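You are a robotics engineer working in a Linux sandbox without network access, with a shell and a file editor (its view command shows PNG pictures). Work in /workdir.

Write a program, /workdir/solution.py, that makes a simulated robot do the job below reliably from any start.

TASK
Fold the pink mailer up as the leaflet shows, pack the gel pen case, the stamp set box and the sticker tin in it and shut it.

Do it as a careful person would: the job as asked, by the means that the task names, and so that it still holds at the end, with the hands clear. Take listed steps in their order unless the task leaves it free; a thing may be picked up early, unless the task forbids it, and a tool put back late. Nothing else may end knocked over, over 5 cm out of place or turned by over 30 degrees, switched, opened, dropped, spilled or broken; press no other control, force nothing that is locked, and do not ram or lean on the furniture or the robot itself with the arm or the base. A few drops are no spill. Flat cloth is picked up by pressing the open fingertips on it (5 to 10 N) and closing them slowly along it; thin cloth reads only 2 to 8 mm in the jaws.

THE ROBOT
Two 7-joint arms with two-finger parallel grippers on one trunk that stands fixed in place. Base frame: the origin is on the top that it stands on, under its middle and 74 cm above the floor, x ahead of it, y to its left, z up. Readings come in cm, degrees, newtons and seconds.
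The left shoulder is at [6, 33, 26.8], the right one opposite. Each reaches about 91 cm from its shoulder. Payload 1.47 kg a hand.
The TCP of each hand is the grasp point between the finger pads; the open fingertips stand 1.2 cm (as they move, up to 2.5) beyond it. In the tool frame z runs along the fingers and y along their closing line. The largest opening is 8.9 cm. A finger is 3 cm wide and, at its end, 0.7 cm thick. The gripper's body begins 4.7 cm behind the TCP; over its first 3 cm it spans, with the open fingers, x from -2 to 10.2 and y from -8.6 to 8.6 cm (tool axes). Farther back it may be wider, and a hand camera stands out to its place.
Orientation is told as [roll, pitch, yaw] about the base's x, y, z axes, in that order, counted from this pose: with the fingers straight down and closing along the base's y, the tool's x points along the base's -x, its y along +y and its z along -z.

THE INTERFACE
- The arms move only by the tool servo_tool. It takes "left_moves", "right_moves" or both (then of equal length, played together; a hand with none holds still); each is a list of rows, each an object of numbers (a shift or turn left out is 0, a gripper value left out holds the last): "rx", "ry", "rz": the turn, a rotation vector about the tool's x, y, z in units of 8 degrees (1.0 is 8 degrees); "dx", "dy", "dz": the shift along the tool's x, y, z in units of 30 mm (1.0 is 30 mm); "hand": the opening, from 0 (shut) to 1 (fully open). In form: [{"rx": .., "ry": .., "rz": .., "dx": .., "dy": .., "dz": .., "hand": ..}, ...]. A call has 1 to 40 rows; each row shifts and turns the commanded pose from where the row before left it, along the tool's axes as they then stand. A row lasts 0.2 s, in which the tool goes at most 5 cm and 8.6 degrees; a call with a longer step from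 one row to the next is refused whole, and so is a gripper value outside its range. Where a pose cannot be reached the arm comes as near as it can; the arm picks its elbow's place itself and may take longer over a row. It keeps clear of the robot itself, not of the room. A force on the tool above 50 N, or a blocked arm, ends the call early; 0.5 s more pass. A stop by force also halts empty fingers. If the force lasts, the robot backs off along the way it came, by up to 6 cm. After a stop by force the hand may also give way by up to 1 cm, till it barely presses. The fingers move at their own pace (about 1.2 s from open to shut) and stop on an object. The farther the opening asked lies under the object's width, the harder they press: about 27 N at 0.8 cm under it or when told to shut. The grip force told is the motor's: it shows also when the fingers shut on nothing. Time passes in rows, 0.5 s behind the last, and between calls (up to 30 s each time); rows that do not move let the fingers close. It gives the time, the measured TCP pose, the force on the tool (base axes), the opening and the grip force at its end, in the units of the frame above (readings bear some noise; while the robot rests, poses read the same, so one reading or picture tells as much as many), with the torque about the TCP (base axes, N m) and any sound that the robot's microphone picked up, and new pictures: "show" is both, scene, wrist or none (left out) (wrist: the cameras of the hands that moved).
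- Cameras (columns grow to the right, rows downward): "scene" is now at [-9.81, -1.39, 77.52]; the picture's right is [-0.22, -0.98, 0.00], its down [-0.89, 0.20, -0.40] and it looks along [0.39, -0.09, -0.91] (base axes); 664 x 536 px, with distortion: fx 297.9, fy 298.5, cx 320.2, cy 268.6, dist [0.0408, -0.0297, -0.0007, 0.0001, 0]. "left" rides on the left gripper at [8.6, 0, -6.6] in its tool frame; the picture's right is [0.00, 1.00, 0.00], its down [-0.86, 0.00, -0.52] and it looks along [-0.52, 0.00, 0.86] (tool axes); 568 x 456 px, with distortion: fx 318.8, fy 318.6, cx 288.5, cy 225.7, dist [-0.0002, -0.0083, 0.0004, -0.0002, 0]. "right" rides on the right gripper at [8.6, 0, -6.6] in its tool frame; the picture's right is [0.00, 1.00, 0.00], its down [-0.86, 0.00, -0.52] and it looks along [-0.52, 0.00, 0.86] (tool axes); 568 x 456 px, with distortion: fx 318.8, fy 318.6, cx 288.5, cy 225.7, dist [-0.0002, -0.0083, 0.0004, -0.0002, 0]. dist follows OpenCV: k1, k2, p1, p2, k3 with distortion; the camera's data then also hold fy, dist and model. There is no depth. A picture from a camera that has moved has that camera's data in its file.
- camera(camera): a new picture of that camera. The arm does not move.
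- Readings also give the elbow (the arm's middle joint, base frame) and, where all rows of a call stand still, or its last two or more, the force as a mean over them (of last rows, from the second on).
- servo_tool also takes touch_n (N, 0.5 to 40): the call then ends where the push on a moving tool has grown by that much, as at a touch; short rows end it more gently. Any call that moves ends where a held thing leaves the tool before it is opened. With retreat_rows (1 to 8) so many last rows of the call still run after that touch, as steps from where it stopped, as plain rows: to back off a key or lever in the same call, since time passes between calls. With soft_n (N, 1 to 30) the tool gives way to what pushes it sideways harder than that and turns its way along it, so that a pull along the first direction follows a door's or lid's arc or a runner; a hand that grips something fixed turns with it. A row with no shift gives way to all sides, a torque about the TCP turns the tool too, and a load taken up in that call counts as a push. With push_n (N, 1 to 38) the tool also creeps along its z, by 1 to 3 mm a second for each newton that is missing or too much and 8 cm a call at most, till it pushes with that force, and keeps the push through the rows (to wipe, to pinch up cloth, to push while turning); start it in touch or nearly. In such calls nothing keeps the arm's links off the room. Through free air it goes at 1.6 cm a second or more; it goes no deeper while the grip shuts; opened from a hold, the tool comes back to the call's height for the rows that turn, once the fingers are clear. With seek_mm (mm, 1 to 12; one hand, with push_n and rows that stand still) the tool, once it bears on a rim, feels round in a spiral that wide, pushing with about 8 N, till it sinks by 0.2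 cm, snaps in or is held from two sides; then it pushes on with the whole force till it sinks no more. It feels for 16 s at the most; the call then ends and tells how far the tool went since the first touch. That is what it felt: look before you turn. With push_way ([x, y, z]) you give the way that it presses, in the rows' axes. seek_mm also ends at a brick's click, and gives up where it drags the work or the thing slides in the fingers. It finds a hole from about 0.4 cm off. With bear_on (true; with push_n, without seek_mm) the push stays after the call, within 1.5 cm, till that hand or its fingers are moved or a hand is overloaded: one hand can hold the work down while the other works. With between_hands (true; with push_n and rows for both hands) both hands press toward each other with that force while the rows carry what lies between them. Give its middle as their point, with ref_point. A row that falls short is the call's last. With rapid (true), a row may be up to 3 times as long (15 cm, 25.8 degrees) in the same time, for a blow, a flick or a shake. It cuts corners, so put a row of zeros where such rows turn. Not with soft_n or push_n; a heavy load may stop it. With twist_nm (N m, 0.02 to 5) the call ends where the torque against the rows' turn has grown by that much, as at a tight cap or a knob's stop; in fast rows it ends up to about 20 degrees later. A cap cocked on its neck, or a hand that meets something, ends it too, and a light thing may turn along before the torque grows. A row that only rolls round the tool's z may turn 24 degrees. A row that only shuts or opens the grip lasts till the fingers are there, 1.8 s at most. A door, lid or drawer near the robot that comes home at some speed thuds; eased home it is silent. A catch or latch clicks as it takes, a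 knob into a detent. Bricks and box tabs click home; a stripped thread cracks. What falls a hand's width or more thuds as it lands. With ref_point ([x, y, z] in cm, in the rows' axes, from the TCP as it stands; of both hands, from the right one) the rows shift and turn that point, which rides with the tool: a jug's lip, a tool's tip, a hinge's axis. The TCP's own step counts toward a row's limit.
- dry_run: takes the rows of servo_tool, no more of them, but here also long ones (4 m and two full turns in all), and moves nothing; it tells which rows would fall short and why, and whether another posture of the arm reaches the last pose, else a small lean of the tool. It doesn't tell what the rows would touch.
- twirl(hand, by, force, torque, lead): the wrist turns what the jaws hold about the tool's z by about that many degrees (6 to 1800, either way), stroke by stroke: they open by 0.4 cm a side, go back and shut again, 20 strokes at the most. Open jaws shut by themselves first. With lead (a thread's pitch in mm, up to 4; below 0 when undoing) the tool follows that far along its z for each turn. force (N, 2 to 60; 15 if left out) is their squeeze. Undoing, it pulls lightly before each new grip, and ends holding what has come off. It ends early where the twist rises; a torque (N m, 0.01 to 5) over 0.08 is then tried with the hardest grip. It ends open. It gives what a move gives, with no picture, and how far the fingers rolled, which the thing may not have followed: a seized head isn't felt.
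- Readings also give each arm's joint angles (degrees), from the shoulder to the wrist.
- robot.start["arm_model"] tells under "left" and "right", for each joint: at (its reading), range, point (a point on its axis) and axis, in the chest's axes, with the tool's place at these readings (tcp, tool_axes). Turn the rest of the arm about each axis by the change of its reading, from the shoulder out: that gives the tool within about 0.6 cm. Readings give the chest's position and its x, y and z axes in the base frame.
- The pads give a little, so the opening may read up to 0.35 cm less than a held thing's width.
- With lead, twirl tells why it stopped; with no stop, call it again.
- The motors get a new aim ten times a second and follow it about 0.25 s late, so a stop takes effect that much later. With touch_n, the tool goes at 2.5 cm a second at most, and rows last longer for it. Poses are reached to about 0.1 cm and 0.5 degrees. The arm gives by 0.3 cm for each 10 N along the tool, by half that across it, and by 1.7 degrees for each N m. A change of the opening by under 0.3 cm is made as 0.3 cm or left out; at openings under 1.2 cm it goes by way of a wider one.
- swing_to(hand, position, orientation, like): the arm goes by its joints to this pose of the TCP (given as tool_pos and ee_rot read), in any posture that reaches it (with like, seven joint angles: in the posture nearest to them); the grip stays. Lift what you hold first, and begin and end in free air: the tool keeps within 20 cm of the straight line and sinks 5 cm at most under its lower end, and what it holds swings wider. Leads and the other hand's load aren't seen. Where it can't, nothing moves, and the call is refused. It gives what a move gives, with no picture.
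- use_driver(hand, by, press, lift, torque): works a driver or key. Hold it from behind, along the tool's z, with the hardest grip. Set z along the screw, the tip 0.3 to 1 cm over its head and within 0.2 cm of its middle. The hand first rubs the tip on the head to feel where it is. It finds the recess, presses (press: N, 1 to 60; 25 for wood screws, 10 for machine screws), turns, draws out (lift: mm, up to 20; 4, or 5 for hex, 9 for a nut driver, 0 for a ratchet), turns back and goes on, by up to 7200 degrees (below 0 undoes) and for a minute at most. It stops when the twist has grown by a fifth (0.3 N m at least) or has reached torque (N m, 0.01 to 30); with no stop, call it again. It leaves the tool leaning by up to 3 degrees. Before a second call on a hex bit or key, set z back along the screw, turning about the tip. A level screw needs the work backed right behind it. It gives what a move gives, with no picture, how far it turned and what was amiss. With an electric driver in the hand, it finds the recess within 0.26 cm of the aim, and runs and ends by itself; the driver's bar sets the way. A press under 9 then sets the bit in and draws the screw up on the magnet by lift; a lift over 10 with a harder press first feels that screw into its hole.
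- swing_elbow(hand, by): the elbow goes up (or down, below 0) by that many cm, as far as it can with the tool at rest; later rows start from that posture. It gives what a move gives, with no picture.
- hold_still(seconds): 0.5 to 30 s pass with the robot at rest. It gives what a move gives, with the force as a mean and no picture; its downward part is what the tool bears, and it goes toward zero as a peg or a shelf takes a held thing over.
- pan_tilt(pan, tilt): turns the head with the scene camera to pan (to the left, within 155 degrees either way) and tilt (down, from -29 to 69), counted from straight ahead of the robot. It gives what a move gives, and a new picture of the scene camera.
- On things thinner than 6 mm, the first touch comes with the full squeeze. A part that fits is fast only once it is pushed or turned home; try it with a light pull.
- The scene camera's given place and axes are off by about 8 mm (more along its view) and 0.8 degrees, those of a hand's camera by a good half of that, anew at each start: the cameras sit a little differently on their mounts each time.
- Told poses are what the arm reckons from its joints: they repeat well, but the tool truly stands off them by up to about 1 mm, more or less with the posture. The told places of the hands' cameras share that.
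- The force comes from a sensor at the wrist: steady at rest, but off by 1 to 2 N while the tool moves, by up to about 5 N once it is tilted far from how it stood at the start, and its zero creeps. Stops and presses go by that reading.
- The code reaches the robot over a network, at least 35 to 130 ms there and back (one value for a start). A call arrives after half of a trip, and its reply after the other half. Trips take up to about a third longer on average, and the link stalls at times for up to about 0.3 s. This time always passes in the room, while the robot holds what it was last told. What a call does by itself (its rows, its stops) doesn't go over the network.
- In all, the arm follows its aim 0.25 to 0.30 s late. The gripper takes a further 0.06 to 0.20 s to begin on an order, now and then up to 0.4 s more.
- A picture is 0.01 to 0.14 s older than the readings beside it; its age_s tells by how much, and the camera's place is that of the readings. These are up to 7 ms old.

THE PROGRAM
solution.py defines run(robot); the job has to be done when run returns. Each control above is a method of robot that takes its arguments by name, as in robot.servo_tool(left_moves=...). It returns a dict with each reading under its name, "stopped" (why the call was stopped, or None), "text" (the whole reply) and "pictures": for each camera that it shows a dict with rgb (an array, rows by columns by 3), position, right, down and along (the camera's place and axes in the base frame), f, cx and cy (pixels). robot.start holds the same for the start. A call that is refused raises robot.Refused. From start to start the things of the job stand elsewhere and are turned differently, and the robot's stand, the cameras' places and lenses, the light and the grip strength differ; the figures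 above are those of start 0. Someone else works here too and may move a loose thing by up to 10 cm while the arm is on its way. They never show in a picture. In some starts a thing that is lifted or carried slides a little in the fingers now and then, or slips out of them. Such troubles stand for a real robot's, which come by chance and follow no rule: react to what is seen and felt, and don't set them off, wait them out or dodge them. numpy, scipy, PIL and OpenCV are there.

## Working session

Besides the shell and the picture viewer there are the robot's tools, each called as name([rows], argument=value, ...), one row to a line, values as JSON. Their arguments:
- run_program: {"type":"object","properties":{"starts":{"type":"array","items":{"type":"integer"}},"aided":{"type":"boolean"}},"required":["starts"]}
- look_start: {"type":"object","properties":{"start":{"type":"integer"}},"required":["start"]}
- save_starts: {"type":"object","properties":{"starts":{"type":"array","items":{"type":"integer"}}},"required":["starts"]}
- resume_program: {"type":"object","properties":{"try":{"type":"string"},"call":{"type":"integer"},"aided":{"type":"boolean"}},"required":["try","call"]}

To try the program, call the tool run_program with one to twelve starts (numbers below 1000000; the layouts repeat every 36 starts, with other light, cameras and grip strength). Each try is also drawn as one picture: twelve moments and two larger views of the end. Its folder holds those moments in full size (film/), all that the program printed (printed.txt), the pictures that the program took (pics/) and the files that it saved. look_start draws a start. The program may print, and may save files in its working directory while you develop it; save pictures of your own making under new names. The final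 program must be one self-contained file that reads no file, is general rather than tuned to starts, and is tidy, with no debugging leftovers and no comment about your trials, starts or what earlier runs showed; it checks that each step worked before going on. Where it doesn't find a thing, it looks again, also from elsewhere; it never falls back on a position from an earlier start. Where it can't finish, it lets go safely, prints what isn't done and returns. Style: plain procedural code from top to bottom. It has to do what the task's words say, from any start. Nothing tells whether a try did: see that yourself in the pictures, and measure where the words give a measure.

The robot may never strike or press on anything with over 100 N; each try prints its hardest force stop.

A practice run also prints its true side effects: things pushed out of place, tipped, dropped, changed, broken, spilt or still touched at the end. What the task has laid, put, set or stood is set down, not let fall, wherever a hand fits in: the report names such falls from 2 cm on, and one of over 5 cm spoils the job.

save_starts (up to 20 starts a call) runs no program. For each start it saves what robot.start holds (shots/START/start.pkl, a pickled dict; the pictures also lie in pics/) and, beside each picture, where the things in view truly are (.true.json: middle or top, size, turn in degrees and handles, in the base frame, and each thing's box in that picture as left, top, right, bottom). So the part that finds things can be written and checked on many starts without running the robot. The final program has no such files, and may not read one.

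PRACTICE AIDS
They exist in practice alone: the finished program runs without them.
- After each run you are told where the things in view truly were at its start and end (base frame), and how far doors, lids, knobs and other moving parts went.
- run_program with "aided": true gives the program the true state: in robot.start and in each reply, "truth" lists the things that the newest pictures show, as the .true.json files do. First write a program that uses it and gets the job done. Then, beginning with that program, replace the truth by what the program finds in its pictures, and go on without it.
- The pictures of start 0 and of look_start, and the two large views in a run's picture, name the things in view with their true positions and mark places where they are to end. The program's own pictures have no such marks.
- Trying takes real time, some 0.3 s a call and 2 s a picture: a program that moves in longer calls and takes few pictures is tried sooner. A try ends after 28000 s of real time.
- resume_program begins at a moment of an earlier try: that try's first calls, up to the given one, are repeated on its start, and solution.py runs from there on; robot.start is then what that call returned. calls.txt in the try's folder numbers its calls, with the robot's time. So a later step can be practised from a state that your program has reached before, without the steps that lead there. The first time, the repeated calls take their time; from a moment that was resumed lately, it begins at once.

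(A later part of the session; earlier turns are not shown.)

```bash
cd /workdir; cat src/b_arm.py src/c_blank.py
```

```text
# ---------------------------------------------------------------- the arms' reach

SHORTEST, LONGEST = 11.5, 62.0


def load_arms(start):
    chest = pose(start['chest position'], np.array(start['chest axes']).T)
    STATE['arms'] = {}
    for hand in HANDS:
        model = start['arm_model'][hand]
        axes = np.array([unit(a) for a in model['axis']]) @ chest[:3, :3].T
        cross = np.array([np.cross(np.eye(3), a) for a in axes])
        tool = chest @ pose(model['tcp'], Rotation.from_matrix(np.array(model['tool_axes']).T).as_matrix())
        STATE['arms'][hand] = dict(at=np.array(model['at']), range=np.array(model['range']), axes=axes, cross=cross,
                                   cross2=cross @ cross, points=apply(chest, model['point']), tool=tool)


def forward(hand, angles):
    """The tool's pose and the joints' points and axes at these joint angles."""
    arm = STATE['arms'][hand]
    change = np.radians(angles - arm['at'])[:, None, None]
    turns = np.eye(3) + np.sin(change) * arm['cross'] + (1 - np.cos(change)) * arm['cross2']
    R, p, points, axes = np.eye(3), np.zeros(3), np.empty((7, 3)), np.empty((7, 3))
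    for i in range(7):
        points[i], axes[i] = R @ arm['points'][i] + p, R @ arm['axes'][i]
        R = R @ turns[i]
        p = points[i] - R @ arm['points'][i]
    return pose(p, R) @ arm['tool'], points, axes


def solve_joints(hand, T, angles, rounds=40, settle=0):
    """Joint angles near the given ones that reach a pose, or None. The first `settle` rounds also ease the posture."""
    low, high = (STATE['arms'][hand]['range'] + [4, -4]).T
    for k in range(rounds):
        now, points, axes = forward(hand, angles)
        error = np.r_[T[:3, 3] - now[:3, 3], 25 * cv2.Rodrigues(T[:3, :3] @ now[:3, :3].T)[0].ravel()]
        size = np.linalg.norm(error)
        if size < 0.1 and k >= settle:
            return angles
        J = np.vstack([np.cross(axes, now[:3, 3] - points).T, 25 * axes.T])
        J_inv = J.T @ np.linalg.inv(J @ J.T + 2.0 * np.eye(6))
        change = J_inv @ error * min(1, 12 / (size + 1e-9))
        if k < settle:
            ease = -0.3 * ((2 * angles - low - high) / (high - low)) ** 5 - np.radians(angles) * [0, 0, 0.1, 0, 0.03, 0, 0]
            change += ease - J_inv @ (J @ ease)
        angles = np.clip(angles + np.degrees(change), low, high)
    return None


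def posture_for(hand, T):
    """Easy joint angles for a pose, or None."""
    arm = STATE['arms'][hand]
    wrist = apply(T, [0, 0, -25]) - arm['points'][0]
    bearing = np.degrees(np.arctan2(wrist[1], wrist[0])) * np.sign(arm['axes'][0][2])
    found = []
    for twist, bend in ((0, 70), (70, 70), (-70, 70), (0, -20)):
        for roll in (-100, 100):
            angles = solve_joints(hand, T, np.array([bearing, 10, 0, 90, twist, bend, roll], float), 60, 35)
            if angles is not None:
                low, high = arm['range'].T
                strain = np.sum(((2 * angles - low - high) / (high - low)) ** 6) + np.radians(angles) ** 2 @ [0, 0, 0.3, 0, 0.05, 0, 0]
                found.append((strain, tuple(angles)))
    return np.array(min(found)[1]) if found else None


def swing(hand, waypoint):
    """Goes by the joints to a waypoint in free air, in an easy posture."""
    T, width = waypoint
    angles = posture_for(hand, T)
    if angles is None:
        note('no posture', hand, T[:3, 3])
        return False
    orientation = Rotation.from_matrix(T[:3, :3] @ TOOL_DOWN).as_euler('xyz', degrees=True)
    try:
        take_reply(STATE['robot'].swing_to(hand=hand, position=T[:3, 3].tolist(), orientation=orientation.tolist(), like=angles.tolist()))
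    except STATE['robot'].Refused as why:
        note('swing refused', hand, why)
        return False
    if STATE['reply']['stopped'] or pose_gap(measured(hand), T) > 1.0:
        note('swing stopped', STATE['reply']['stopped'])
        take_measured_aim(hand)
        return False
    STATE['aim'][hand] = T, aim(hand)[1]
    return True


def shoulder(hand):
    return STATE['arms'][hand]['points'][0]


def stretch(hand, T):
    """How far the middle of the wrist is from the shoulder, for one pose of the tool or for many."""
    z = T[..., :3, 2]
    line = T[..., :3, 3] - 26.9 * z - shoulder(hand)
    along = np.sum(line * z, axis=-1)
    return np.hypot(along, np.linalg.norm(line - along[..., None] * z, axis=-1) - 7.6)


def wrist_roll(hand, T):
    """How far the camera's side is turned from the way that the arm points."""
    out = T[..., :2, 3] - 26.9 * T[..., :2, 2] - shoulder(hand)[:2]
    return (np.degrees(np.arctan2(T[..., 1, 0], T[..., 0, 0]) - np.arctan2(out[..., 1], out[..., 0])) + 180) % 360 - 180


def eased(hand, waypoint):
    """The waypoint, with the wrist leaning towards the shoulder as far as the arm's length asks."""
    T, width = waypoint
    tips = apply(T, [0, 0, tip_length(width)])
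    for _ in range(90):
        if stretch(hand, T) <= LONGEST:
            break
        T = about(tips, unit(np.cross(shoulder(hand) - tips, T[:3, 2])), 0.5) @ T
    return T, width


def polar(hand, T, roll):
    """A pose as seen from the shoulder: bearing, distance, height, the camera's roll (near the given one) and the lean."""
    x, y, z = T[:3, 3] - shoulder(hand) * [1, 1, 0]
    bearing = np.degrees(np.arctan2(y, x))
    axis = np.cross(-Z, T[:3, 2])
    lean = axis / np.sinc(np.arccos(np.clip(-T[2, 2], -1, 1)) / np.pi)
    heading = yaw_of(Rotation.from_rotvec(-lean).as_matrix() @ T[:3, :3])
    return np.array([bearing, np.hypot(x, y), z, roll + (heading - bearing - roll + 180) % 360 - 180, *lean[:2]])


def round_shoulder(hand, start, end, height=0.0):
    """A way between two waypoints that goes round the shoulder, no lower than a height."""
    roll = wrist_roll(hand, start[0])
    if abs(roll) > 120 and pose_gap(start[0], measured(hand)) < 3:
        roll = SIDE[hand] * joints(hand)[6]
    ends = np.array([polar(hand, start[0], roll), polar(hand, end[0], wrist_roll(hand, end[0]))])
    ends[:, 2] = np.maximum(ends[:, 2], height)
    count = 2 + int(np.max(np.abs(ends[1] - ends[0])[:4] / [12, 12, 12, 30]))
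    way = []
    for bearing, distance, z, roll, *lean in np.linspace(*ends, count):
        axes = Rotation.from_rotvec([*lean, 0]).as_matrix() @ turn(Z, bearing + roll + 180) @ TOOL_DOWN
        way.append(eased(hand, (pose(shoulder(hand) * [1, 1, 0] + [distance * cos(bearing), distance * sin(bearing), z], axes), end[1])))
    return way + [end] if pose_gap(way[-1][0], end[0]) > 0.1 else way


def travel(hand, waypoint, height=0.0, step=4.5, carrying=False):
    """Takes a hand through free air to a waypoint, no lower than a height on the way."""
    way = round_shoulder(hand, aim(hand), waypoint, height)
    if move(hand, way, step, 8.4, carrying=carrying):
        return True
    above = max(way[-2:], key=lambda w: w[0][2, 3]) if height else waypoint
    return not STATE['reply']['stopped'] and swing(hand, above) and move(hand, [waypoint], step, carrying=carrying)


def hand_balls(width):
    """Balls (middle in the tool's frame, radius) that cover a hand and its wrist."""
    tip = tip_length(width)
    fingers = [(x, s * (width / 2 + y), tip - z, r) for s in (1, -1)
               for x, y, z, r in ((0.8, 0.3, 0.7, 1.0), (-0.8, 0.3, 0.7, 1.0), (0, 0.6, 2.2, 1.7), (0, 1.0, 4.2, 1.8), (0, 2.6, 6.3, 2.0))]
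    return np.array(fingers + [(0, 0, -6.5, 2.8), (0, 4.5, -7.5, 2.4), (0, -4.5, -7.5, 2.4), (8.8, 0, -6.8, 3.0), (6, 0, -10, 3.0),
                               (-3.5, 0, -10.6, 3.0), (0, 0, -11.5, 5.0), (0, 0, -17, 4.8), (0, 0, -22, 4.8), (0, 0, -27, 5.2)])


def robot_balls(hand):
    """Balls in the base frame that cover an arm as it stands."""
    balls = hand_balls(opening(hand))
    _, points, _ = forward(hand, joints(hand))
    chain = [points[0] * [1, 1, 0], points[0], points[3], points[5], points[6]]
    links = [np.r_[p, 6.5] for a, b in zip(chain, chain[1:]) for p in np.linspace(a, b, 8)]
    return np.vstack([np.c_[apply(measured(hand), balls[:, :3]), balls[:, 3]], links])


# ---------------------------------------------------------------- the mailer
# Its frame lies on the table under the middle of its floor: x to the front wall, y to the left.

CARD = 0.3
HALF_DEPTH, HALF_WIDTH, WALL = 5.75, 9.58, 6.65
EAR_HINGE, WING_HINGE, LID_HINGE, TUCK_HINGE = 9.25, 8.42, -12.49, -23.65


def both_halves(half):
    return half + [(x, -y) for x, y in half[::-1]]


def list_panels():
    """Per panel, as the blank lies flat: its parent, a point of its crease, the way it extends and its outline."""
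    panels = {
        'floor': (None, None, None, both_halves([(5.75, 9.58), (-5.75, 9.58)])),
        'front': ('floor', (5.75, 0), (1, 0), both_halves([(12.4, 9.25), (5.75, 9.25)])),
        'back': ('floor', (-5.75, 0), (-1, 0), both_halves([(-5.75, 9.25), (LID_HINGE, 9.25)])),
        'lid': ('back', (LID_HINGE, 0), (-1, 0), both_halves([(LID_HINGE, 8.42), (TUCK_HINGE, 8.42)])),
        'tuck': ('lid', (TUCK_HINGE, 0), (-1, 0), both_halves([(TUCK_HINGE, 8.0), (-27.7, 8.0), (-29.15, 7.4), (-29.78, 6.0)]))}
    ear = [(6.03, 9.25), (12.2, 9.25), (12.2, 11.7), (10.7, 14.55), (6.03, 14.55)]
    for hand, s in SIDE.items():
        for name, parent, crease, outline in (
                ('front ear', 'front', EAR_HINGE, ear),
                ('back ear', 'back', EAR_HINGE, [(-x, y) for x, y in ear]),
                ('outer', 'floor', 9.58, [(5.9, 9.58), (5.9, 16.28), (-5.9, 16.28), (-5.9, 9.58)]),
                ('top', hand + ' outer', 16.28, [(5.45, 16.28), (5.45, 16.97), (-5.45, 16.97), (-5.45, 16.28)]),
                ('inner', hand + ' top', 16.97, [(5.45, 16.97), (5.2, 23.45), (-5.2, 23.45), (-5.45, 16.97)]),
                ('wing', 'lid', WING_HINGE, [(-12.7, 8.42), (-13.35, 10.3), (-15.0, 12.5), (-17.6, 14.22), (-20.95, 14.22), (-23.0, 8.42)])):
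            panels[hand + ' ' + name] = parent, (0, s * crease), (0, s), [(x, s * y) for x, y in outline]
    return panels


PANELS = list_panels()


def panel_poses(folds):
    """Where each panel has gone from the flat blank, given the creases' angles."""
    poses = {}
    for name, (parent, crease, way, _) in PANELS.items():
        if parent is None:
            poses[name] = np.eye(4)
        elif folds.get(name):
            poses[name] = poses[parent] @ about([*crease, CARD / 2], np.cross([*way, 0], Z), folds[name])
        else:
            poses[name] = poses[parent]
    return poses
```

```bash
cd /workdir; cat src/e_ways.py src/f_plan.py
```

```text
# ---------------------------------------------------------------- the hands' ways round the mailer
# A way is a list of waypoints in the mailer's frame, for the left hand. The right hand takes its mirror image.

MIRROR = np.diag([1.0, -1.0, 1.0, 1.0])
RIM, LIFTED = 7.0, 75
HINGE = np.array([-HALF_DEPTH, 0, 6.89])


def sided(hand, way):
    return way if hand == 'left' else [(MIRROR @ T @ MIRROR, width) for T, width in way]


def leaning(lean, camera=X, ahead=0.0):
    """Tool axes with the wrist leaning out to the side, and perhaps a little to the front."""
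    return turn(Y, ahead) @ tool_axes(Z * cos(lean) + Y * sin(lean), camera)


def pokes(points, lean=52):
    """Shut fingers that come in from the side."""
    return [fingers_at(point, leaning(lean)) for point in points]


def prop(point, axes):
    """Shut fingers with their lowest corner on a point."""
    return fingers_at(point, axes, 0.0, -np.sign(np.round(axes[2, :2], 3)) * [1.4, 0.6])


def pad(x, y, z, tilt, width=FULL, lean=0.0):
    """The front finger's tip on a point, the hand closing across the front wall."""
    axes = leaning(lean, Y, tilt)
    return fingers_at([x, y, z], axes, width, (0, width / 2 * np.sign(axes[0, 1])))


def front_pinch(y=4.0, z=3.0, width=0.0, angle=90):
    """Fingers on either side of the front wall, which stands at an angle."""
    T, _ = fingers_at([HALF_DEPTH, y, z], leaning(15, Y), max(width, CARD))
    return about([HALF_DEPTH, 0, CARD / 2], Y, 90 - angle) @ T, width


def straddle(x, y, z, width):
    """Fingers on either side of a side wall."""
    return fingers_at([x, y, z], leaning(0, X, 4), width)


def roller(y, z, lean, width):
    """The inner finger's tip on a point, the hand closing across a side wall."""
    axes = leaning(lean, X, 4)
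    return fingers_at([0.5, y, z], axes, width, (0, -np.sign(axes[1, 1]) * width / 2))


def on_rim(y, z):
    return fingers_at([0, y, z], leaning(20, Y), FULL, (-1.5, 0))


def edges(points, y=2.0, edge=-1, ahead=6):
    """The rear (-1) or front (1) lower corner of shut fingers on points (x, z)."""
    axes = leaning(50, X, ahead)
    return [fingers_at([x, y, z], axes, 0.0, (1.5 * edge, -0.65 * np.sign(axes[2, 1]))) for x, z in points]


LOOKOUT = pokes([(6, 17, 22)], 25)
OVERLOOK = [fingers_at([-4, 11, 24], leaning(15, -Y))]


def lifting_way(y, start=8):
    """The pad carries the front wall's edge up and ends astride the wall."""
    way = []
    for angle in (8, 16, 24, 32, 42, 52, 62, 73):
        x, z = HALF_DEPTH + 0.15 * sin(angle) + WALL * cos(angle), 0.15 - 0.15 * cos(angle) + WALL * sin(angle)
        bite, lag = np.interp(angle, [32, 50], [0.5, 0.1]), np.interp(angle, [8, 42, 73], [0.7, 0.9, 3.4])
        late = np.interp(angle, [42, 73], [0, 1])
        if angle >= start:
            way.append(pad(x - bite - lag * sin(15) / cos(15), y + late * (4 - y), max(0.25, z - lag), 15, lean=15 * late))
    return way + [pad(6.75, 4, 2.85, 15, 1.5, 15), front_pinch(angle=LIFTED)]


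def tipped(angle):
    """How the front wall moves when the floor is tipped over the back crease and the wall is kept nearly upright."""
    return (shift(z=-np.interp(angle, [60, 90], [0, 0.15])) @ about([-HALF_DEPTH, 0, CARD / 2], -Y, angle)
            @ about([HALF_DEPTH, 0, CARD / 2], -Y, min(5, angle / 9) - angle))


def ear_way(end, wall, up):
    """Round an ear of the front (1) or back (-1) wall, which stands at an angle, folding it in."""
    sweep = [(-2.6 if end > 0 else -3.3, 13.3), (1.0, 13.1), (3.5, 11.6), (5.2, 9.6), (5.0, 7.5), (4.0, 5.9), (2.9, 5.2)]
    return pokes([(end * (HALF_DEPTH + up * cos(wall) - inside * sin(wall)), y,
                   CARD / 2 + up * sin(wall) + max(0, inside - 1.5) * cos(wall)) for inside, y in sweep])


TO_FRONT_EAR = pokes([(8.4, 16, 11)])
TO_BACK_EAR = pokes([(1, 6, 3), (0, 9, 3.5), (0, 12, 5), (-1, 17.5, 4), (-9.5, 17.5, 3)])
FROM_BACK_EAR = pokes([(-2, 5.4, 3), (-1.2, 5.4, 9), (0, 17.5, 11)])
RIGHTING_BACK = pokes([(-15, 17.5, 12), (-15, 12.8, 12), (-6, 12.8, 13.5), (-11, 12.8, 13.5), (-11, 17.5, 13.5), (0, 17.5, 13)])
UNDER_SIDE = [roller(26, 11, 42, 0), roller(25, 2.8, 42, 0), roller(21.6, 2.8, 42, 0)]
SIDE_UP = [roller(9.7 + 12.3 * cos(a), 12.3 * sin(a), 43, np.interp(a, [10, 85], [0, 5.0])) for a in (25, 40, 55, 70, 85)]
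SIDE_OVER = [roller(*row) for row in (
    (9.0, 11.0, 40, 5.0), (7.4, 10.0, 30, 4.8), (6.6, 8.8, 20, 4.6), (6.5, 7.0, 10, 4.5), (6.5, 5.8, 0, 4.4), (6.5, 4.2, 0, 3.9),
    (6.5, 2.3, 0, 3.5), *[(9.8 - width, 2.3, 0, width) for width in np.arange(3.1, 1.2, -0.3)], (8.75, 2.3, 0, 1.0))]


def wing_way(lid, last=1.7):
    """Round a wing of the lid, which leans forward by an angle, folding it in; and the way out again."""
    sweep = [(7, 19), (-2.8, 19), (-2.8, 13), (1.3, 13), (4.0, 11.2), (5.6, 8.6), (5.0, 6.3), (3.6, 4.6), (last, 3.8)]
    tilt = about(HINGE, Y, lid)
    return [pokes(apply(tilt, [(x - HALF_DEPTH, y, 12.5) for x, y in part])) for part in (sweep, [(5.7, 4.5), (8.2, 7), (8.7, 17)])]


def lid_spot(lid, along):
    """A point (x, z) on the lid's outside."""
    return apply(about(HINGE, Y, lid), HINGE + [-CARD / 2, 0, along])[::2]


TUCK_BEND = edges([(9.7, 7.3), (9.7, 4.5), (9.7, 1.8), (8.9, 2.6), (8.0, 4.0), (6.9, 5.8), (5.8, 7.4), (4.4, 7.8)])
TUCK_ROUND = edges([(6.5, 7.6), (10, 8), (10.5, 14), (6.3, 14.5)])
TUCK_IN = edges([(6.3, 12), (5.6, 10.8), (4.4, 10.3), (4.3, 9), (4.5, 7.5)])
LID_HOME = edges([(7, 8), (7, 14)]) + edges([(4, 14)] + [lid_spot(a, 10) for a in (70, 78, 85, 90, 91.5)], 2, 1, 0)


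def item_grasp(end, lean):
    """Fingers across an item, in the frame under its middle, with the camera over one end and the wrist leaning to the other."""
    axes = tool_axes(Z * cos(lean) - end * X * sin(lean), end * X)
    return pose([0, 0, 0.4 + 1.5 * sin(lean)], axes)


# ---------------------------------------------------------------- choosing where to work

COLUMNS = np.array([(6.0, 33.0, 6.3), (6.0, -33.0, 6.3), (-7.0, 0.0, 5.5)])
COARSE_HAND = np.array([(0, 0, 1.2, 1.6), (0, 3, -6.5, 3.2), (0, -3, -6.5, 3.2), (8.8, 0, -6.8, 3.0), (0, 0, -13, 5.5), (0, 0, -25, 5.2)])
STEPS = np.array([1.5, 1.5, 6.0])


def map_room(pictures, B):
    """Notes how far each spot of the table is from its edge and from the low and the tall things on it."""
    seen, pink, dark, table = (layer > 0.5 for layer in map_layers(pictures))
    cells = plane(MAP_CORNER, MAP_SIZE, 1.0, 0.0)
    blank = np.zeros(seen.shape, np.uint8)
    for corners in BLANK_OUTLINES:
        cv2.fillPoly(blank, [np.round(apply(B, [(*p, 0) for p in corners])[:, 1::-1] - MAP_CORNER[::-1]).astype(np.int32)], 1)
    parts, _ = ndimage.label(ndimage.binary_opening(seen & ~dark, iterations=2))
    top = parts == np.bincount(parts[(blank > 0) & (parts > 0)]).argmax()
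    hull = cv2.convexHull(np.argwhere(ndimage.binary_opening(top & table, iterations=1))[:, ::-1].astype(np.int32))
    top = cv2.fillPoly(np.zeros_like(blank), [hull], 1) > 0
    things = ndimage.binary_opening(top & seen & ~table & ~dark & ~ndimage.binary_dilation(blank, iterations=3), np.ones((2, 2)))
    low = np.min([np.linalg.norm(cells - I[:3, 3], axis=-1) for I in STATE['items'].values()], 0) < 12
    STATE['room'] = {'table': ndimage.distance_transform_edt(top) - ndimage.distance_transform_edt(~top)}
    for name, mask in (('low', things & low), ('tall', things & ~low)):
        mask[0, 0] = True
        mask = ndimage.binary_fill_holes(ndimage.binary_closing(mask, iterations=2) | mask)
        STATE['room'][name] = ndimage.distance_transform_edt(~mask) - ndimage.distance_transform_edt(mask)


def room(name, points):
    cells = (points[..., :2] - MAP_CORNER).reshape(-1, 2).T
    return ndimage.map_coordinates(STATE['room'][name], cells, order=1, mode='nearest').reshape(points.shape[:-1])


def column_gap(points):
    return np.min([np.hypot(points[..., 0] - x, points[..., 1] - y) - radius for x, y, radius in COLUMNS], 0)


def leeway(hand, frames, way):
    """For each frame, the least room (cm) that the arm has along a way: to its limits, the robot and the things around."""
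    least = np.full(len(frames), np.inf)
    radii = COARSE_HAND[:, 3]
    for T, _ in way:
        poses = frames @ T
        length, balls = stretch(hand, poses), carried(poses, COARSE_HAND[:, :3])
        gaps = [column_gap(balls) - radii - 3] + [np.hypot(np.maximum(room(name, balls), 0), np.maximum(balls[..., 2] - top, 0)) - radii + 1.5
                                                   for name, top in (('low', 1.5), ('tall', 8))]
        least = np.min([least, LONGEST + 1 - length, length - SHORTEST, (174 - np.abs(wrist_roll(hand, poses))) / 5, *np.min(gaps, 2)], 0)
    return least


def worry(gap, wanted=3.0):
    return np.maximum(wanted - gap, 0) ** 2 + 25 * np.maximum(-gap, 0)


def unease(hand, frames, way):
    return worry(leeway(hand, frames, sided(hand, way)))


def lying_points(names):
    """Points round the edges of those panels whose names hold one of these words."""
    numbers = [number for number, name in enumerate(PANELS) if any(word in name for word in names)]
    return RIM_POINTS[np.isin(RIM_PANEL, numbers), 0][::6]


def crowding(frames, names):
    """How badly these panels, lying flat, would run into things, or the floor over the table's edge."""
    points = carried(frames, lying_points(names))
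    corners = carried(frames, [(*corner, 0) for corner in PANELS['floor'][3]])
    return 2 * worry(np.minimum(room('low', points), room('tall', points)).min(1) - 0.5, 2.0) + worry(room('table', corners).min(1), 2.0)


def lifting_choices():
    """Props on the floor for the helping hand, each with the place where the leading hand then lifts the front wall."""
    return [(prop([-3, y, CARD], turn(Z, back) @ leaning(lean)), 8.5 - y)
            for lean in (35, 48) for y in (4.5, 8.0) for back in (30, 5, 55)]


def tipping_choices():
    """Props on the back wall for the helping hand."""
    return [prop([-10.5, y, CARD], turn(Z, back) @ leaning(lean, -Y)) for lean, back, y in ((40, 45, 5), (48, 30, 6), (48, 12, 7.5))]


def lifting_unease(lead, frames):
    leading = {y: unease(lead, frames, [pad(13, y, 0, 3), pad(13, y, 0.3, 15), front_pinch(angle=LIFTED)]) for y in (4.0, 0.5)}
    return np.array([unease(OTHER[lead], frames, [spot]) + leading[y] + 0.3 * k for k, (spot, y) in enumerate(lifting_choices())])


def tipping_unease(lead, frames):
    way = [(tipped(angle) @ front_pinch()[0], 0) for angle in (0, 90, 138)]
    swept = column_gap(carried(frames, lying_points(('tuck', 'wing', 'back ear', 'inner')))).min(1)
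    return (np.array([unease(OTHER[lead], frames, [spot]) + k for k, spot in enumerate(tipping_choices())])
            + unease(lead, frames, way) + worry(swept - 0.5, 2.0))


def walls_unease(lead, frames):
    both = ear_way(1, 90, 3)[::6] + TO_BACK_EAR[-1:] + [UNDER_SIDE[1], SIDE_UP[-1], SIDE_OVER[-1]]
    return unease(lead, frames, both + [front_pinch()]) + unease(OTHER[lead], frames, both + RIGHTING_BACK[:1])


def grasps():
    return [item_grasp(end, lean) for lean in (0, 20) for end in (1, -1)]


def grasp_leeway(hand, frames):
    """For each grasp and each frame of an item, the room that the arm has, less a toll for leaning."""
    return np.array([leeway(hand, frames, [(shift(z=z) @ G @ shift(z=-2), 0) for z in (3, 12)]) - (k >= 2) for k, G in enumerate(grasps())])


def closing_unease(lead, frames):
    total = unease(lead, frames, [front_pinch(2), wing_way(-15)[0][1], TUCK_BEND[2], LID_HOME[-1]])
    total += unease(OTHER[lead], frames, [wing_way(-15)[0][1], on_rim(9.1, RIM)])
    putting = {hand: grasp_leeway(hand, frames @ flat_pose(0, 0, 90)).reshape(2, 2, -1).max(1) for hand in HANDS}
    for I in STATE['items'].values():
        taking = {hand: grasp_leeway(hand, I[None]).reshape(2, 2, 1).max(1) for hand in HANDS}
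        total += worry(np.max([np.minimum(taking[hand], putting[hand]) for hand in HANDS], (0, 1))) / 2
        x, y, _ = np.einsum('nji,nj->in', frames[:, :3, :3], I[:3, 3] - frames[:, :3, 3])
        total += worry(np.hypot(np.maximum(np.abs(x + 3) - 8.5, 0), np.maximum(np.abs(y) - 14.2, 0)) - 7, 5.0) / 3
    return total


def grid_round(B):
    """Poses of the mailer round its present one."""
    offsets = np.stack(np.meshgrid(*[np.arange(-n, n + 1) for n in (16, 22, 11)], indexing='ij'), -1)
    spots = offsets * STEPS + [B[0, 3], B[1, 3], yaw_of(B)]
    frames = np.tile(np.eye(4), (spots.size // 3, 1, 1))
    frames[:, :2, 3] = spots.reshape(-1, 3)[:, :2]
    frames[:, :3, :3] = Rotation.from_euler('z', spots.reshape(-1, 3)[:, 2:], degrees=True).as_matrix()
    return spots, frames


def cheapest_path(spots, toll, cost):
    """The poses from the grid's middle to where the cost, with the tolls on the way there, is least."""
    toll, cost = toll.reshape(spots.shape[:3]), cost.reshape(spots.shape[:3])
    start = tuple(np.array(toll.shape) // 2)
    strides = 0.1 * np.linalg.norm(np.indices((3, 3, 3)) - 1, axis=0)
    total = np.full(toll.shape, 1e9)
    total[start] = 0.0
    for _ in range(60):
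        total = np.minimum(total, ndimage.grey_erosion(total, structure=-strides, mode='nearest') + toll)
    cell = np.unravel_index(np.argmin(total + cost + 2 * (total > 0)), total.shape)
    STATE['planned'] = total[cell], cost[cell], np.ravel_multi_index(cell, total.shape)
    path = [spots[cell]]
    padded = np.pad(total, 1, constant_values=1e9)
    while cell != start:
        near = padded[tuple(slice(c, c + 3) for c in cell)] + strides
        near[1, 1, 1] = 1e9
        cell = tuple(np.array(cell) + np.unravel_index(np.argmin(near), near.shape) - 1)
        path.append(spots[cell])
    path = np.array(path[::-1])
    path[1:-1] = (path[:-2] + path[1:-1] + path[2:]) / 3
    return [flat_pose(*spot) for spot in path[1:]]


FLAT, WALLED, FORMED = ('floor', 'outer', 'inner', 'back', 'wing', 'tuck'), ('floor', 'outer', 'inner'), ('floor',)


def plan_slide(lead, lying):
    """Where to slide the mailer by its front wall for the next stage, with an eye on the later ones."""
    spots, frames = grid_round(STATE['box'])
    crowded = crowding(frames, lying)
    cost = closing_unease(lead, frames)
    if lying != FORMED:
        cost = 0.2 * np.minimum(cost, 30) + walls_unease(lead, frames)
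    if lying == FLAT:
        cost = 0.2 * np.minimum(cost, 30) + tipping_unease(lead, frames).min(0)
    x, y, yaw = spots.reshape(-1, 3).T
    askew = ((yaw - 5 * SIDE[lead]) / 25) ** 2 + (np.maximum(33 - x, 0) / 5) ** 2 + (np.maximum(np.abs(y) - 30, 0) / 12) ** 2
    pinch = front_pinch(angle=LIFTED if lying == FLAT else 90)
    return cheapest_path(spots, 0.05 * (crowded + unease(lead, frames, [pinch])), cost + crowded + askew)
```

```bash
cd /workdir; cat src/g_steps.py
```

```text
# ---------------------------------------------------------------- finding things

def in_place(hand, way):
    return placed(STATE['box'], sided(hand, way))


def follow(hand, way, step=3.0, swivel=8.0):
    if not move(hand, in_place(hand, way), step, swivel):
        raise Trouble(f'the {hand} hand could not go its way')


def go_to(hand, way, height=0.0):
    """Brings a hand through free air to a waypoint by the mailer."""
    if not travel(hand, eased(hand, in_place(hand, way)[0]), height):
        raise Trouble(f'the {hand} hand could not get to its place')


def raised(waypoint, height):
    return shift(z=height) @ waypoint[0], waypoint[1]


def survey():
    """Looks over the table from above until the blank and the things to pack are found."""
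    move_hands({hand: [(aim(hand)[0], 0.0)] for hand in HANDS})
    pictures, fits = [], {name: (0.25, None) for name in ITEMS}
    for x, y, lean in ((38, 36, 15), (46, 36, 38), (38, 16, 15), (30, 58, 15), (52, 20, 30)):
        for hand in HANDS:
            waypoint = sided(hand, [fingers_at([x, y, 45], tool_axes(Z * cos(lean) - X * sin(lean), X))])[0]
            if len(pictures) < 2 and swing(hand, waypoint) or travel(hand, waypoint):
                pictures.append(take_picture(hand))
                for name in ITEMS:
                    fits[name] = max(fits[name], find_item(pictures[-1], name, MAP_CORNER, MAP_SIZE, 0.4), key=lambda fit: fit[0])
        B = find_blank(pictures) if len(pictures) > 2 else None
        if B is not None and all(I is not None for _, I in fits.values()):
            STATE['items'] = {name: I for name, (_, I) in fits.items()}
            STATE['box'] = fit_mailer(pictures, B, {})[0]
            map_room(pictures, STATE['box'])
            return
    raise Trouble('the blank or one of the things to pack is not to be seen')


def look(hand, loose=(), picture=None):
    """Updates the mailer's pose and its loose creases from a hand's camera. Tells whether it was seen well."""
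    picture = picture or take_picture(hand)
    fits = [fit_mailer([picture], STATE['box'], STATE['folds'], loose)]
    if fits[0][3] < 0.75:
        guesses = [STATE['folds']] + [dict(STATE['folds'], **{name: STATE['folds'].get(name, 0) + change}) for name in loose[:1] for change in (-30, -15, 15, 30)]
        fits += [fit_mailer([picture], STATE['box'], folds, loose) for folds in guesses[1:]]
        fits += [fit_mailer([picture], search_mailer(picture, STATE['box'], folds), folds, loose) for folds in guesses[:1]]
    B, folds, _, share = max(fits, key=lambda fit: fit[3] + 0.1 * (fit is fits[0]))
    STATE['share'] = share
    if share > 0.5:
        STATE['box'], STATE['folds'] = B, folds
    return share > 0.5


def calibrate(lead):
    """Views the flat blank from two sides with each camera, to learn where it lies and how the cameras sit."""
    for _ in range(3):
        pictures, poses = [], []
        for hand in (lead, OTHER[lead]):
            travel(hand, eased(hand, in_place(hand, LOOKOUT)[0]))
        for hand in (lead, OTHER[lead]):
            for way in (OVERLOOK, LOOKOUT):
                if travel(hand, eased(hand, in_place(hand, way)[0])):
                    picture = take_picture(hand)
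                    if look(hand, picture=picture):
                        pictures.append(picture)
                        poses.append(STATE['box'])
        if len(poses) > 1 and max(pose_gap(B, poses[-1]) for B in poses) < 2.5:
            B, _, mounts, share = fit_mailer(pictures, STATE['box'], {}, calibrate=True)
            note('calibrated', len(pictures), round(share, 2), {h: m.round(1) for h, m in mounts.items()})
            if share > 0.7:
                STATE['box'], STATE['mount'] = B, mounts
                return
    raise Trouble('the blank is not to be seen well enough')


# ---------------------------------------------------------------- folding the tray

def set_folds(**angles):
    STATE['folds'].update({name.replace('_', ' '): angle for name, angle in angles.items()})


def feel_down(hand, push, depth):
    """Lowers a hand in small steps, by a depth at most, until it bears on something with this force."""
    zero = force(hand)[2]
    for _ in range(int(depth / 0.12)):
        nudge(hand, -0.12 * Z)
        if force(hand)[2] - zero > push:
            return


def raise_front(lead):
    """One hand pins the floor; the other works a fingertip under the front wall, raises it and pinches it."""
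    helper = OTHER[lead]
    spot, y = lifting_choices()[np.argmin(lifting_unease(lead, STATE['box'][None]))]
    before = STATE['box']
    go_to(lead, [pad(13.4, y + 1, 13, 3)])
    go_to(helper, [raised(spot, 8)])
    if not look(lead) or pose_gap(before, STATE['box']) > 2:
        return False
    follow(helper, [raised(spot, 0.4)], 2.0)
    if not press_down(helper, 27) or not look(lead):
        follow(helper, [raised(spot, 8)])
        return False
    follow(lead, [pad(13.0, y, 1.0, 3), pad(12.9, y, 0.25, 3)])
    feel_down(lead, 2.5, 0.5)
    nudge(lead, STATE['box'][:3, :3] @ X * -1.4, 0.25)
    follow(lead, [pad(HALF_DEPTH + WALL * cos(a) - 1.1, y, WALL * sin(a) - 0.3, 3) for a in (10, 20, 30, 40)])
    follow(lead, [pad(13.5, y, 4, 3), pad(13.5, y, 2, 15), pad(13, y, 0.25, 15)] + lifting_way(y)[:-2])
    follow(lead, lifting_way(y)[-2:], 0.5)
    held = 0.15 < grip(lead, 0) < 0.6
    follow(helper, [raised(spot, 3), raised(spot, 10)])
    if held:
        set_folds(front=LIFTED)
    else:
        grip(lead, 4)
        nudge(lead, 9 * Z)
    return held


def holding(hand, least=0.15):
    if opening(hand) < least:
        raise Trouble(f'the mailer has slipped from the {hand} hand')


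def slide(lead, lying):
    """Slides the mailer by its front wall to a good place for the next stage; the other hand goes along above it."""
    helper = OTHER[lead]
    path = plan_slide(lead, lying)
    note('plan', lying[-1], len(path), [np.round([*B[:2, 3], yaw_of(B)]) for B in path[-1:]], STATE['planned'][:2])
    if path:
        go_to(helper, LOOKOUT)
        G = inverse(STATE['box']) @ aim(lead)[0]
        move_hands({lead: [(B @ G, 0.0) for B in path], helper: [eased(helper, placed(B, sided(helper, LOOKOUT))[0]) for B in path]}, 2.2, 6.0)
        STATE['box'] = measured(lead) @ inverse(G)
        STATE['box'] = flat_pose(*STATE['box'][:2, 3], yaw_of(STATE['box']))
        holding(lead)
    return bool(path)


def check(hand, loose=()):
    """Looks at the mailer from the side, and from above if that shows too little."""
    go_to(hand, LOOKOUT)
    if not look(hand, loose):
        go_to(hand, pokes([(12, 18, 28)], 15))
        if not look(hand, loose):
            raise Trouble('the mailer is not to be seen as it should be')


def raise_back(lead):
    """Tips the floor over the pinned back wall, so far that the crease keeps most of a right angle."""
    helper = OTHER[lead]
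    G = sided(lead, [(inverse(STATE['box']) @ aim(lead)[0], 0.0)])[0][0]
    G = about([HALF_DEPTH, 0, CARD / 2], Y, LIFTED - 90) @ G
    follow(lead, [(G, 0.0)], 1.0, 4.0)
    set_folds(front=90)
    check(helper)
    G = sided(lead, [(inverse(STATE['box']) @ aim(lead)[0], 0.0)])[0][0]
    spot = tipping_choices()[np.argmin(tipping_unease(lead, STATE['box'][None]))]
    go_to(helper, [raised(spot, 12)])
    follow(helper, [raised(spot, 3), raised(spot, 0.4)])
    if not press_down(helper, 15):
        raise Trouble('the back wall could not be pinned')
    follow(lead, [(tipped(a) @ G, 0.0) for a in np.linspace(0, 105, 12)[1:]])
    follow(helper, [(shift(-0.5, 0.5, 1.7) @ spot[0], 0.0), (shift(-4, 15, 20) @ spot[0], 0.0)])
    go_to(helper, pokes([(4, 21, 24)], 25))
    follow(lead, [(tipped(a) @ G, 0.0) for a in (113, 121, 126, 130, 134, 138)])
    wait(10)
    follow(lead, [(tipped(a) @ G, 0.0) for a in np.linspace(138, 0, 15)[1:]])
    holding(lead)
    set_folds(back=67)
    check(helper, ('back',))
    if STATE['folds']['back'] < 55:
        raise Trouble('the back wall does not stay up')


def fold_ears(hand, up):
    """Folds the two ears on one side in, far enough to spring back to a right angle."""
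    follow(hand, TO_FRONT_EAR + ear_way(1, 90, 3))
    wait(3)
    follow(hand, TO_BACK_EAR + ear_way(-1, min(STATE['folds']['back'] + 3, 90), up))
    wait(3)
    follow(hand, FROM_BACK_EAR)
    set_folds(**{hand + ' front ear': 92, hand + ' back ear': 92})


def take_ears(hand):
    """Pinches the two folded ears, takes the mailer over from the other hand and presses it down, which rights the back wall."""
    other = OTHER[hand]
    hinge = STATE['box'] @ about([HALF_DEPTH, 0, CARD / 2], Y, 90 - STATE['folds']['back']) @ inverse(STATE['box'])
    move(other, placed(hinge, [aim(other)]), 1.0, 4.0)
    follow(hand, [straddle(0, 9, 10, 4.0), straddle(0, 9, 2.0, 4.0)])
    follow(hand, [straddle(0, 9.1, 2.0, 1.0)], 0.5)
    grip(hand, 0)
    holding(hand)
    grip(other, 3)
    nudge(other, 8 * Z)
    right_back_wall(hand)


def right_back_wall(hand):
    """Presses the pinched ears down; the back ear takes its wall along."""
    zero, goal = force(hand)[2], measured(hand)[2, 3] - HALF_DEPTH * sin(87 - STATE['folds']['back'])
    for _ in range(5):
        over = measured(hand)[2, 3] - goal
        if over < 0.12 or force(hand)[2] - zero > 30:
            break
        nudge(hand, -min(over, 0.5) * Z, 0.3)
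    wait(1)
    note('  pressed', round(force(hand)[2] - zero), round(measured(hand)[2, 3] - goal, 2))
    nudge(hand, (measured(hand)[2, 3] - aim(hand)[0][2, 3] - 0.05) * Z, 0.3)
    set_folds(back=87, front=87)


def roll_side(hand):
    """Raises a side wall, rolls it over the ears and presses its tabs into the floor, while the other hand holds the far side."""
    other = OTHER[hand]
    G = sided(other, [(inverse(STATE['box']) @ aim(other)[0], 0.0)])[0][0]
    follow(hand, UNDER_SIDE[:1])
    follow(other, [(shift(z=1.5) @ about([0, HALF_WIDTH, 0], -X, 8) @ G, 0.0)], 1.0, 3.0)
    follow(hand, UNDER_SIDE[1:], 2.0)
    follow(other, [(G, 0.0)], 1.0, 3.0)
    follow(hand, SIDE_UP, 2.0)
    clicks = STATE['clicks']
    follow(hand, SIDE_OVER, 1.0)
    width = grip(hand, 0)
    nudge(hand, -0.3 * Z)
    grip(hand, 3)
    follow(hand, [straddle(0.5, 9.25, 9, 3), straddle(0.5, 9.2, 8.7, 0)])
    grip(hand, 0)
    follow(hand, [straddle(0.5, 9.2, 7.6, 0)])
    press_down(hand, 22)
    nudge(hand, 2.5 * Z)
    note('side', hand, 'width', width, 'clicks', STATE['clicks'] - clicks)
    set_folds(**{hand + ' outer': 90, hand + ' top': 90, hand + ' inner': 90, hand + ' front ear': 90, hand + ' back ear': 90})


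def take_side(hand):
    """Pinches a finished side wall and takes the mailer over from the other hand."""
    other = OTHER[hand]
    follow(hand, [straddle(0.5, 9.25, 9.5, 3.5)])
    grip(hand, 3.5)
    follow(hand, [straddle(0.5, 9.25, 2.3, 3.5)])
    follow(hand, [straddle(0.5, 9.25, 2.3, 1.3)], 0.5)
    grip(hand, 0)
    holding(hand, 0.6)
    grip(other, 3)
    follow(other, [straddle(0, 9.25, 10, 3)])


def bend_lid_back(hand):
    """Leaves the lid leaning back, to make room for a hand in the tray."""
    spots = [apply(about(HINGE, Y, angle), HINGE + [1.7, 3.8, 6.5]) for angle in (0, -20, -40, -62)]
    follow(hand, pokes([(1, 15, 14), (0, 3.8, 13.4)] + spots))
    wait(3)
    follow(hand, pokes([spots[1], (0, 5, 14.5), (2, 16, 15)]))
    set_folds(lid=-24)


def take_front(hand, y):
    go_to(hand, [front_pinch(y, 10.5, 2.4)])
    grip(hand, 2.4)
    follow(hand, [front_pinch(y, 3, 2.4)])
    follow(hand, [front_pinch(y)])
    grip(hand, 0)
    holding(hand)


def let_go(hand):
    grip(hand, 2.4)
    nudge(hand, 8 * Z)


def fold_tray(lead):
    helper = OTHER[lead]
    for _ in range(3):
        calibrate(lead)
        if raise_front(lead):
            break
    else:
        raise Trouble('the front wall could not be raised')
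    slide(lead, FLAT)
    raise_back(lead)
    if slide(lead, WALLED):
        check(helper, ('back',))
    fold_ears(helper, 1.5)
    follow(helper, RIGHTING_BACK)
    set_folds(back=80)
    check(helper, ('back',))
    take_ears(helper)
    check(lead, ('back',))
    bend_lid_back(lead)
    check(lead, ('lid',))
    fold_ears(lead, 1.8)
    check(lead, ('lid',))
    roll_side(lead)
    set_folds(back=88)
    take_side(lead)
    check(helper, ('lid',))
    roll_side(helper)
    set_folds(front=89, back=89)
    check(helper, ('lid',))
    let_go(lead)
    if plan_slide(lead, FORMED):
        take_front(lead, 4)
        slide(lead, FORMED)
        let_go(lead)


# ---------------------------------------------------------------- packing

OVER_RIM, OVER_LID = 10.0, 29.0


def lid_gap(way):
    """How far a hand keeps from the lid on a way."""
    points = rim_points(STATE['box'], STATE['folds'])[:, 0]
    points = points[points[:, 2] > RIM + 1]
    gaps = []
    for T, width in way:
        balls = hand_balls(width)
        gaps.append(np.min(np.linalg.norm(apply(T, balls[:, :3])[:, None] - points, axis=-1) - balls[:, 3:]))
    return min(gaps)


def cross(hand, waypoint, carrying=False):
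    """Takes a hand to a waypoint, by the side of the mailer or else over its lid."""
    here, B = aim(hand), STATE['box']
    ends = apply(inverse(B), [here[0][:3, 3], waypoint[0][:3, 3]])
    inner = np.argmin(np.linalg.norm(ends[:, :2], axis=1))
    T, width = (here, waypoint)[inner]
    aside = [eased(hand, (B @ shift(1, 20 * np.sign(ends[1 - inner, 1])) @ inverse(B) @ T, width))]
    for stops in ([], aside):
        ways = [round_shoulder(hand, a, b) for a, b in zip([here] + stops, stops + [waypoint])]
        way = sum(ways, [])
        rows = split_into_rows({hand: way}, 3.0, 15.0)[hand]
        if lid_gap(rows) > min(2.0, lid_gap([here, waypoint]) - 0.5) and stretch(hand, np.array([T for T, _ in rows])).min() > SHORTEST:
            note('  cross low', len(stops))
            return move(hand, way, 3.5, 8.4, carrying=carrying)
    note('  cross high')
    return travel(hand, waypoint, OVER_LID, 3.5, carrying)


def park(hand):
    """Puts a hand out to its side, where it leaves the table to the other one."""
    waypoint = sided(hand, [fingers_at([38, 66, 32], tool_axes(Z, X))])[0]
    if pose_gap(aim(hand)[0], waypoint[0]) > 1 and not travel(hand, waypoint, OVER_LID):
        raise Trouble(f'the {hand} hand could not get out of the way')


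def spot_item(picture, name, reach=14.0):
    """Updates an item's pose from a picture, if it shows near its last place. Gives how far off it was, or None."""
    last = STATE['items'][name]
    margin, base = reach + 9, last[2, 3]
    fit, I = find_item(picture, name, last[:2, 3] - margin, (2 * margin,) * 2, 0.3, base)
    if fit > 0.2:
        fit, I = find_item(picture, name, I[:2, 3] - 10, (20, 20), 0.1, base, yaw_of(I) + np.arange(-6, 7))
    STATE['fit'] = fit
    if fit < 0.35:
        note('  item not seen', round(fit, 2))
        return None
    STATE['items'][name] = I = I @ flat_pose(0, 0, 180 * (last[:3, 0] @ I[:3, 0] < 0))
    check_item(name, I, pose_gap(last, I))
    return pose_gap(last, I)


def choose_grasp(I, target):
    """The hand and its grasp on an item that leave the arm the most room, there and at the target."""
    choices = []
    for hand in HANDS:
        taking = grasp_leeway(hand, I[None])[:, 0]
        putting = grasp_leeway(hand, np.array([target, target @ flat_pose(0, 0, 180)])).max(1)
        choices += [(min(a, b, 8) + 0.01 * (a + b) - (k >= 2) * 3, hand, G) for k, (a, b, G) in enumerate(zip(taking, putting, grasps()))]
    return max(choices, key=lambda choice: choice[0])[1:]


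def pick(hand, name, G):
    """Looks at an item on the way down to it, grips it and lifts it. Gives the hand's pose in its frame, or None."""
    width = ITEMS[name][0][1]
    wide = width + (1.0 if inside(name) else 2.2)

    def over(height, gap=wide):
        T = STATE['items'][name] @ G
        return eased(hand, fingers_at(T[:3, 3] + height * Z, T[:3, :3], gap))

    if not cross(hand, over(13)):
        return None
    off = spot_item(take_picture(hand), name)
    if off is None:
        seek_item(hand, name)
    if off is None or off > 4 or not move(hand, [over(4)]):
        return None
    off = spot_item(take_picture(hand), name)
    if off is not None and off < 3 and move(hand, [over(3), over(2)]):
        zero = force(hand)[2]
        if move(hand, [over(0)], 1.0) and force(hand)[2] - zero < 4 + 6 * inside(name):
            move(hand, [over(0, width)], 0.5)
            note('  grip', grip(hand, 0))
            if abs(opening(hand) - width) < 0.45:
                held = inverse(STATE['items'][name]) @ aim(hand)[0]
                if nudge(hand, (OVER_RIM - STATE['items'][name][2, 3]) * Z, 2.0, carrying=True):
                    return held
    note('  pick failed', force(hand).round())
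    grip(hand, wide)
    nudge(hand, 10 * Z)
    return None


def seek_item(hand, name):
    """Looks for an item from higher up, round its last place and then over the whole table."""
    last = STATE['items'][name]
    for x, y in (last[:2, 3], (34, 25 * SIDE[hand]), (40, 0), (25, 55 * SIDE[hand])):
        if travel(hand, eased(hand, fingers_at([x + 5, y, 36], tool_axes(Z, X))), OVER_LID):
            fit, I = find_item(take_picture(hand), name, MAP_CORNER, MAP_SIZE, 0.4, 0.0)
            if fit > 0.25:
                STATE['items'][name] = I
                return
    raise Trouble(f'the {name} is not to be seen')


def inside(name):
    x, y, _ = apply(inverse(STATE['box']), STATE['items'][name][:3, 3])
    return abs(x) < HALF_DEPTH - 1.5 and abs(y) < HALF_WIDTH - 3


def packed(name):
    """Whether an item lies in the tray, clear of where the lid's wings and its tuck flap will go."""
    x, y, _ = np.abs(apply(inverse(STATE['box']) @ STATE['items'][name], [(*p, 0) for p in oblong(*ITEMS[name][0][:2])])).T
    return x.max() < 4.4 and y.max() < 7.3


def put(hand, name, held, level):
    """Carries an item to the middle of the tray, sets it down and looks at the two."""
    places = [STATE['box'] @ flat_pose(0.2, 0, yaw, level) for yaw in (90, -90)]
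    there = max(places, key=lambda F: leeway(hand, F[None], [(held, 0)])[0])

    def over(height):
        return eased(hand, (shift(z=height) @ there @ held, 0.0))

    down = cross(hand, over(OVER_RIM - level), carrying=True) and move(hand, [over(2.5)], 2.0, carrying=True, touch_n=12)
    down = down and move(hand, [over(0.25)], 1.0, carrying=True)
    note('  put', down, opening(hand), force(hand).round())
    STATE['items'][name] = flat_pose(*(measured(hand) @ inverse(held))[:2, 3], yaw_of(there), level * down)
    grip(hand, ITEMS[name][0][1] + 0.8)
    nudge(hand, (12 - measured(hand)[2, 3]) * Z)
    move(hand, [eased(hand, (shift(z=19) @ there @ held @ shift(3), aim(hand)[1]))])
    picture = take_picture(hand)
    look(hand, ('lid',), picture)
    if spot_item(picture, name) is None:
        seek_item(hand, name)
    note('  in box', np.round([*(inverse(STATE['box']) @ STATE['items'][name])[:2, 3], yaw_of(inverse(STATE['box']) @ STATE['items'][name]) % 180], 1))


def pack_item(name, level):
    for _ in range(6):
        hand, G = choose_grasp(STATE['items'][name], STATE['box'] @ flat_pose(0, 0, 90, level))
        note('  with', hand)
        park(OTHER[hand])
        held = pick(hand, name, G)
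        if held is not None:
            put(hand, name, held, level)
        if packed(name):
            return
    raise Trouble(f'the {name} could not be packed')


def pack():
    level = CARD
    for name in ITEMS:
        pack_item(name, level)
        level += ITEMS[name][0][2]


# ---------------------------------------------------------------- shutting

def fold_wing(hand):
    sweep, out = wing_way(STATE['folds']['lid'], 2.0)
    follow(hand, sweep)
    wait(4)
    follow(hand, out)
    set_folds(**{hand + ' wing': 97})


def shut(lead):
    helper = OTHER[lead]
    for hand in HANDS:
        go_to(hand, LOOKOUT, 24)
    check(lead, ('lid',))
    take_front(lead, 2)
    check(helper, ('lid',))
    fold_wing(helper)
    check(helper, ('lid', helper + ' wing'))
    go_to(helper, [on_rim(13, 12)])
    grip(helper, FULL)
    follow(helper, [on_rim(9.1, 9), on_rim(9.1, 7.7)])
    press_down(helper, 26)
    let_go(lead)
    check(lead, ('lid',))
    fold_wing(lead)
    check(lead, ('lid', lead + ' wing'))
    start = STATE['folds']['lid']
    behind = lid_spot(start - 12, 9.5)
    follow(lead, edges([(0, 16.4), behind], 19, 1, 0) + edges([behind], 6, 1, 0))
    follow(lead, edges([lid_spot(a, 9.5) for a in (*np.arange(start, 80, 15), 80, 89)], 6, 1, 0), 2.0)
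    wait(6)
    follow(lead, edges([(8.9, 7.2)]) + TUCK_BEND, 1.0)
    wait(2)
    follow(lead, TUCK_ROUND, 2.0)
    follow(lead, TUCK_IN, 1.0)
    follow(lead, LID_HOME[:3])
    follow(lead, LID_HOME[3:], 1.0)
    wait(6)
    nudge(lead, 6 * Z)
    nudge(helper, 6 * Z)
    set_folds(lid=90, tuck=90)
    check(lead, ('lid',))
    go_to(helper, LOOKOUT)


def run(robot):
    begin(robot)
    try:
        survey()
        lead = 'right' if STATE['box'][1, 3] < 0 else 'left'
        fold_tray(lead)
        pack()
        shut(lead)
    except Trouble as why:
        note('TROUBLE', why)
        print('Not done:', why)
```

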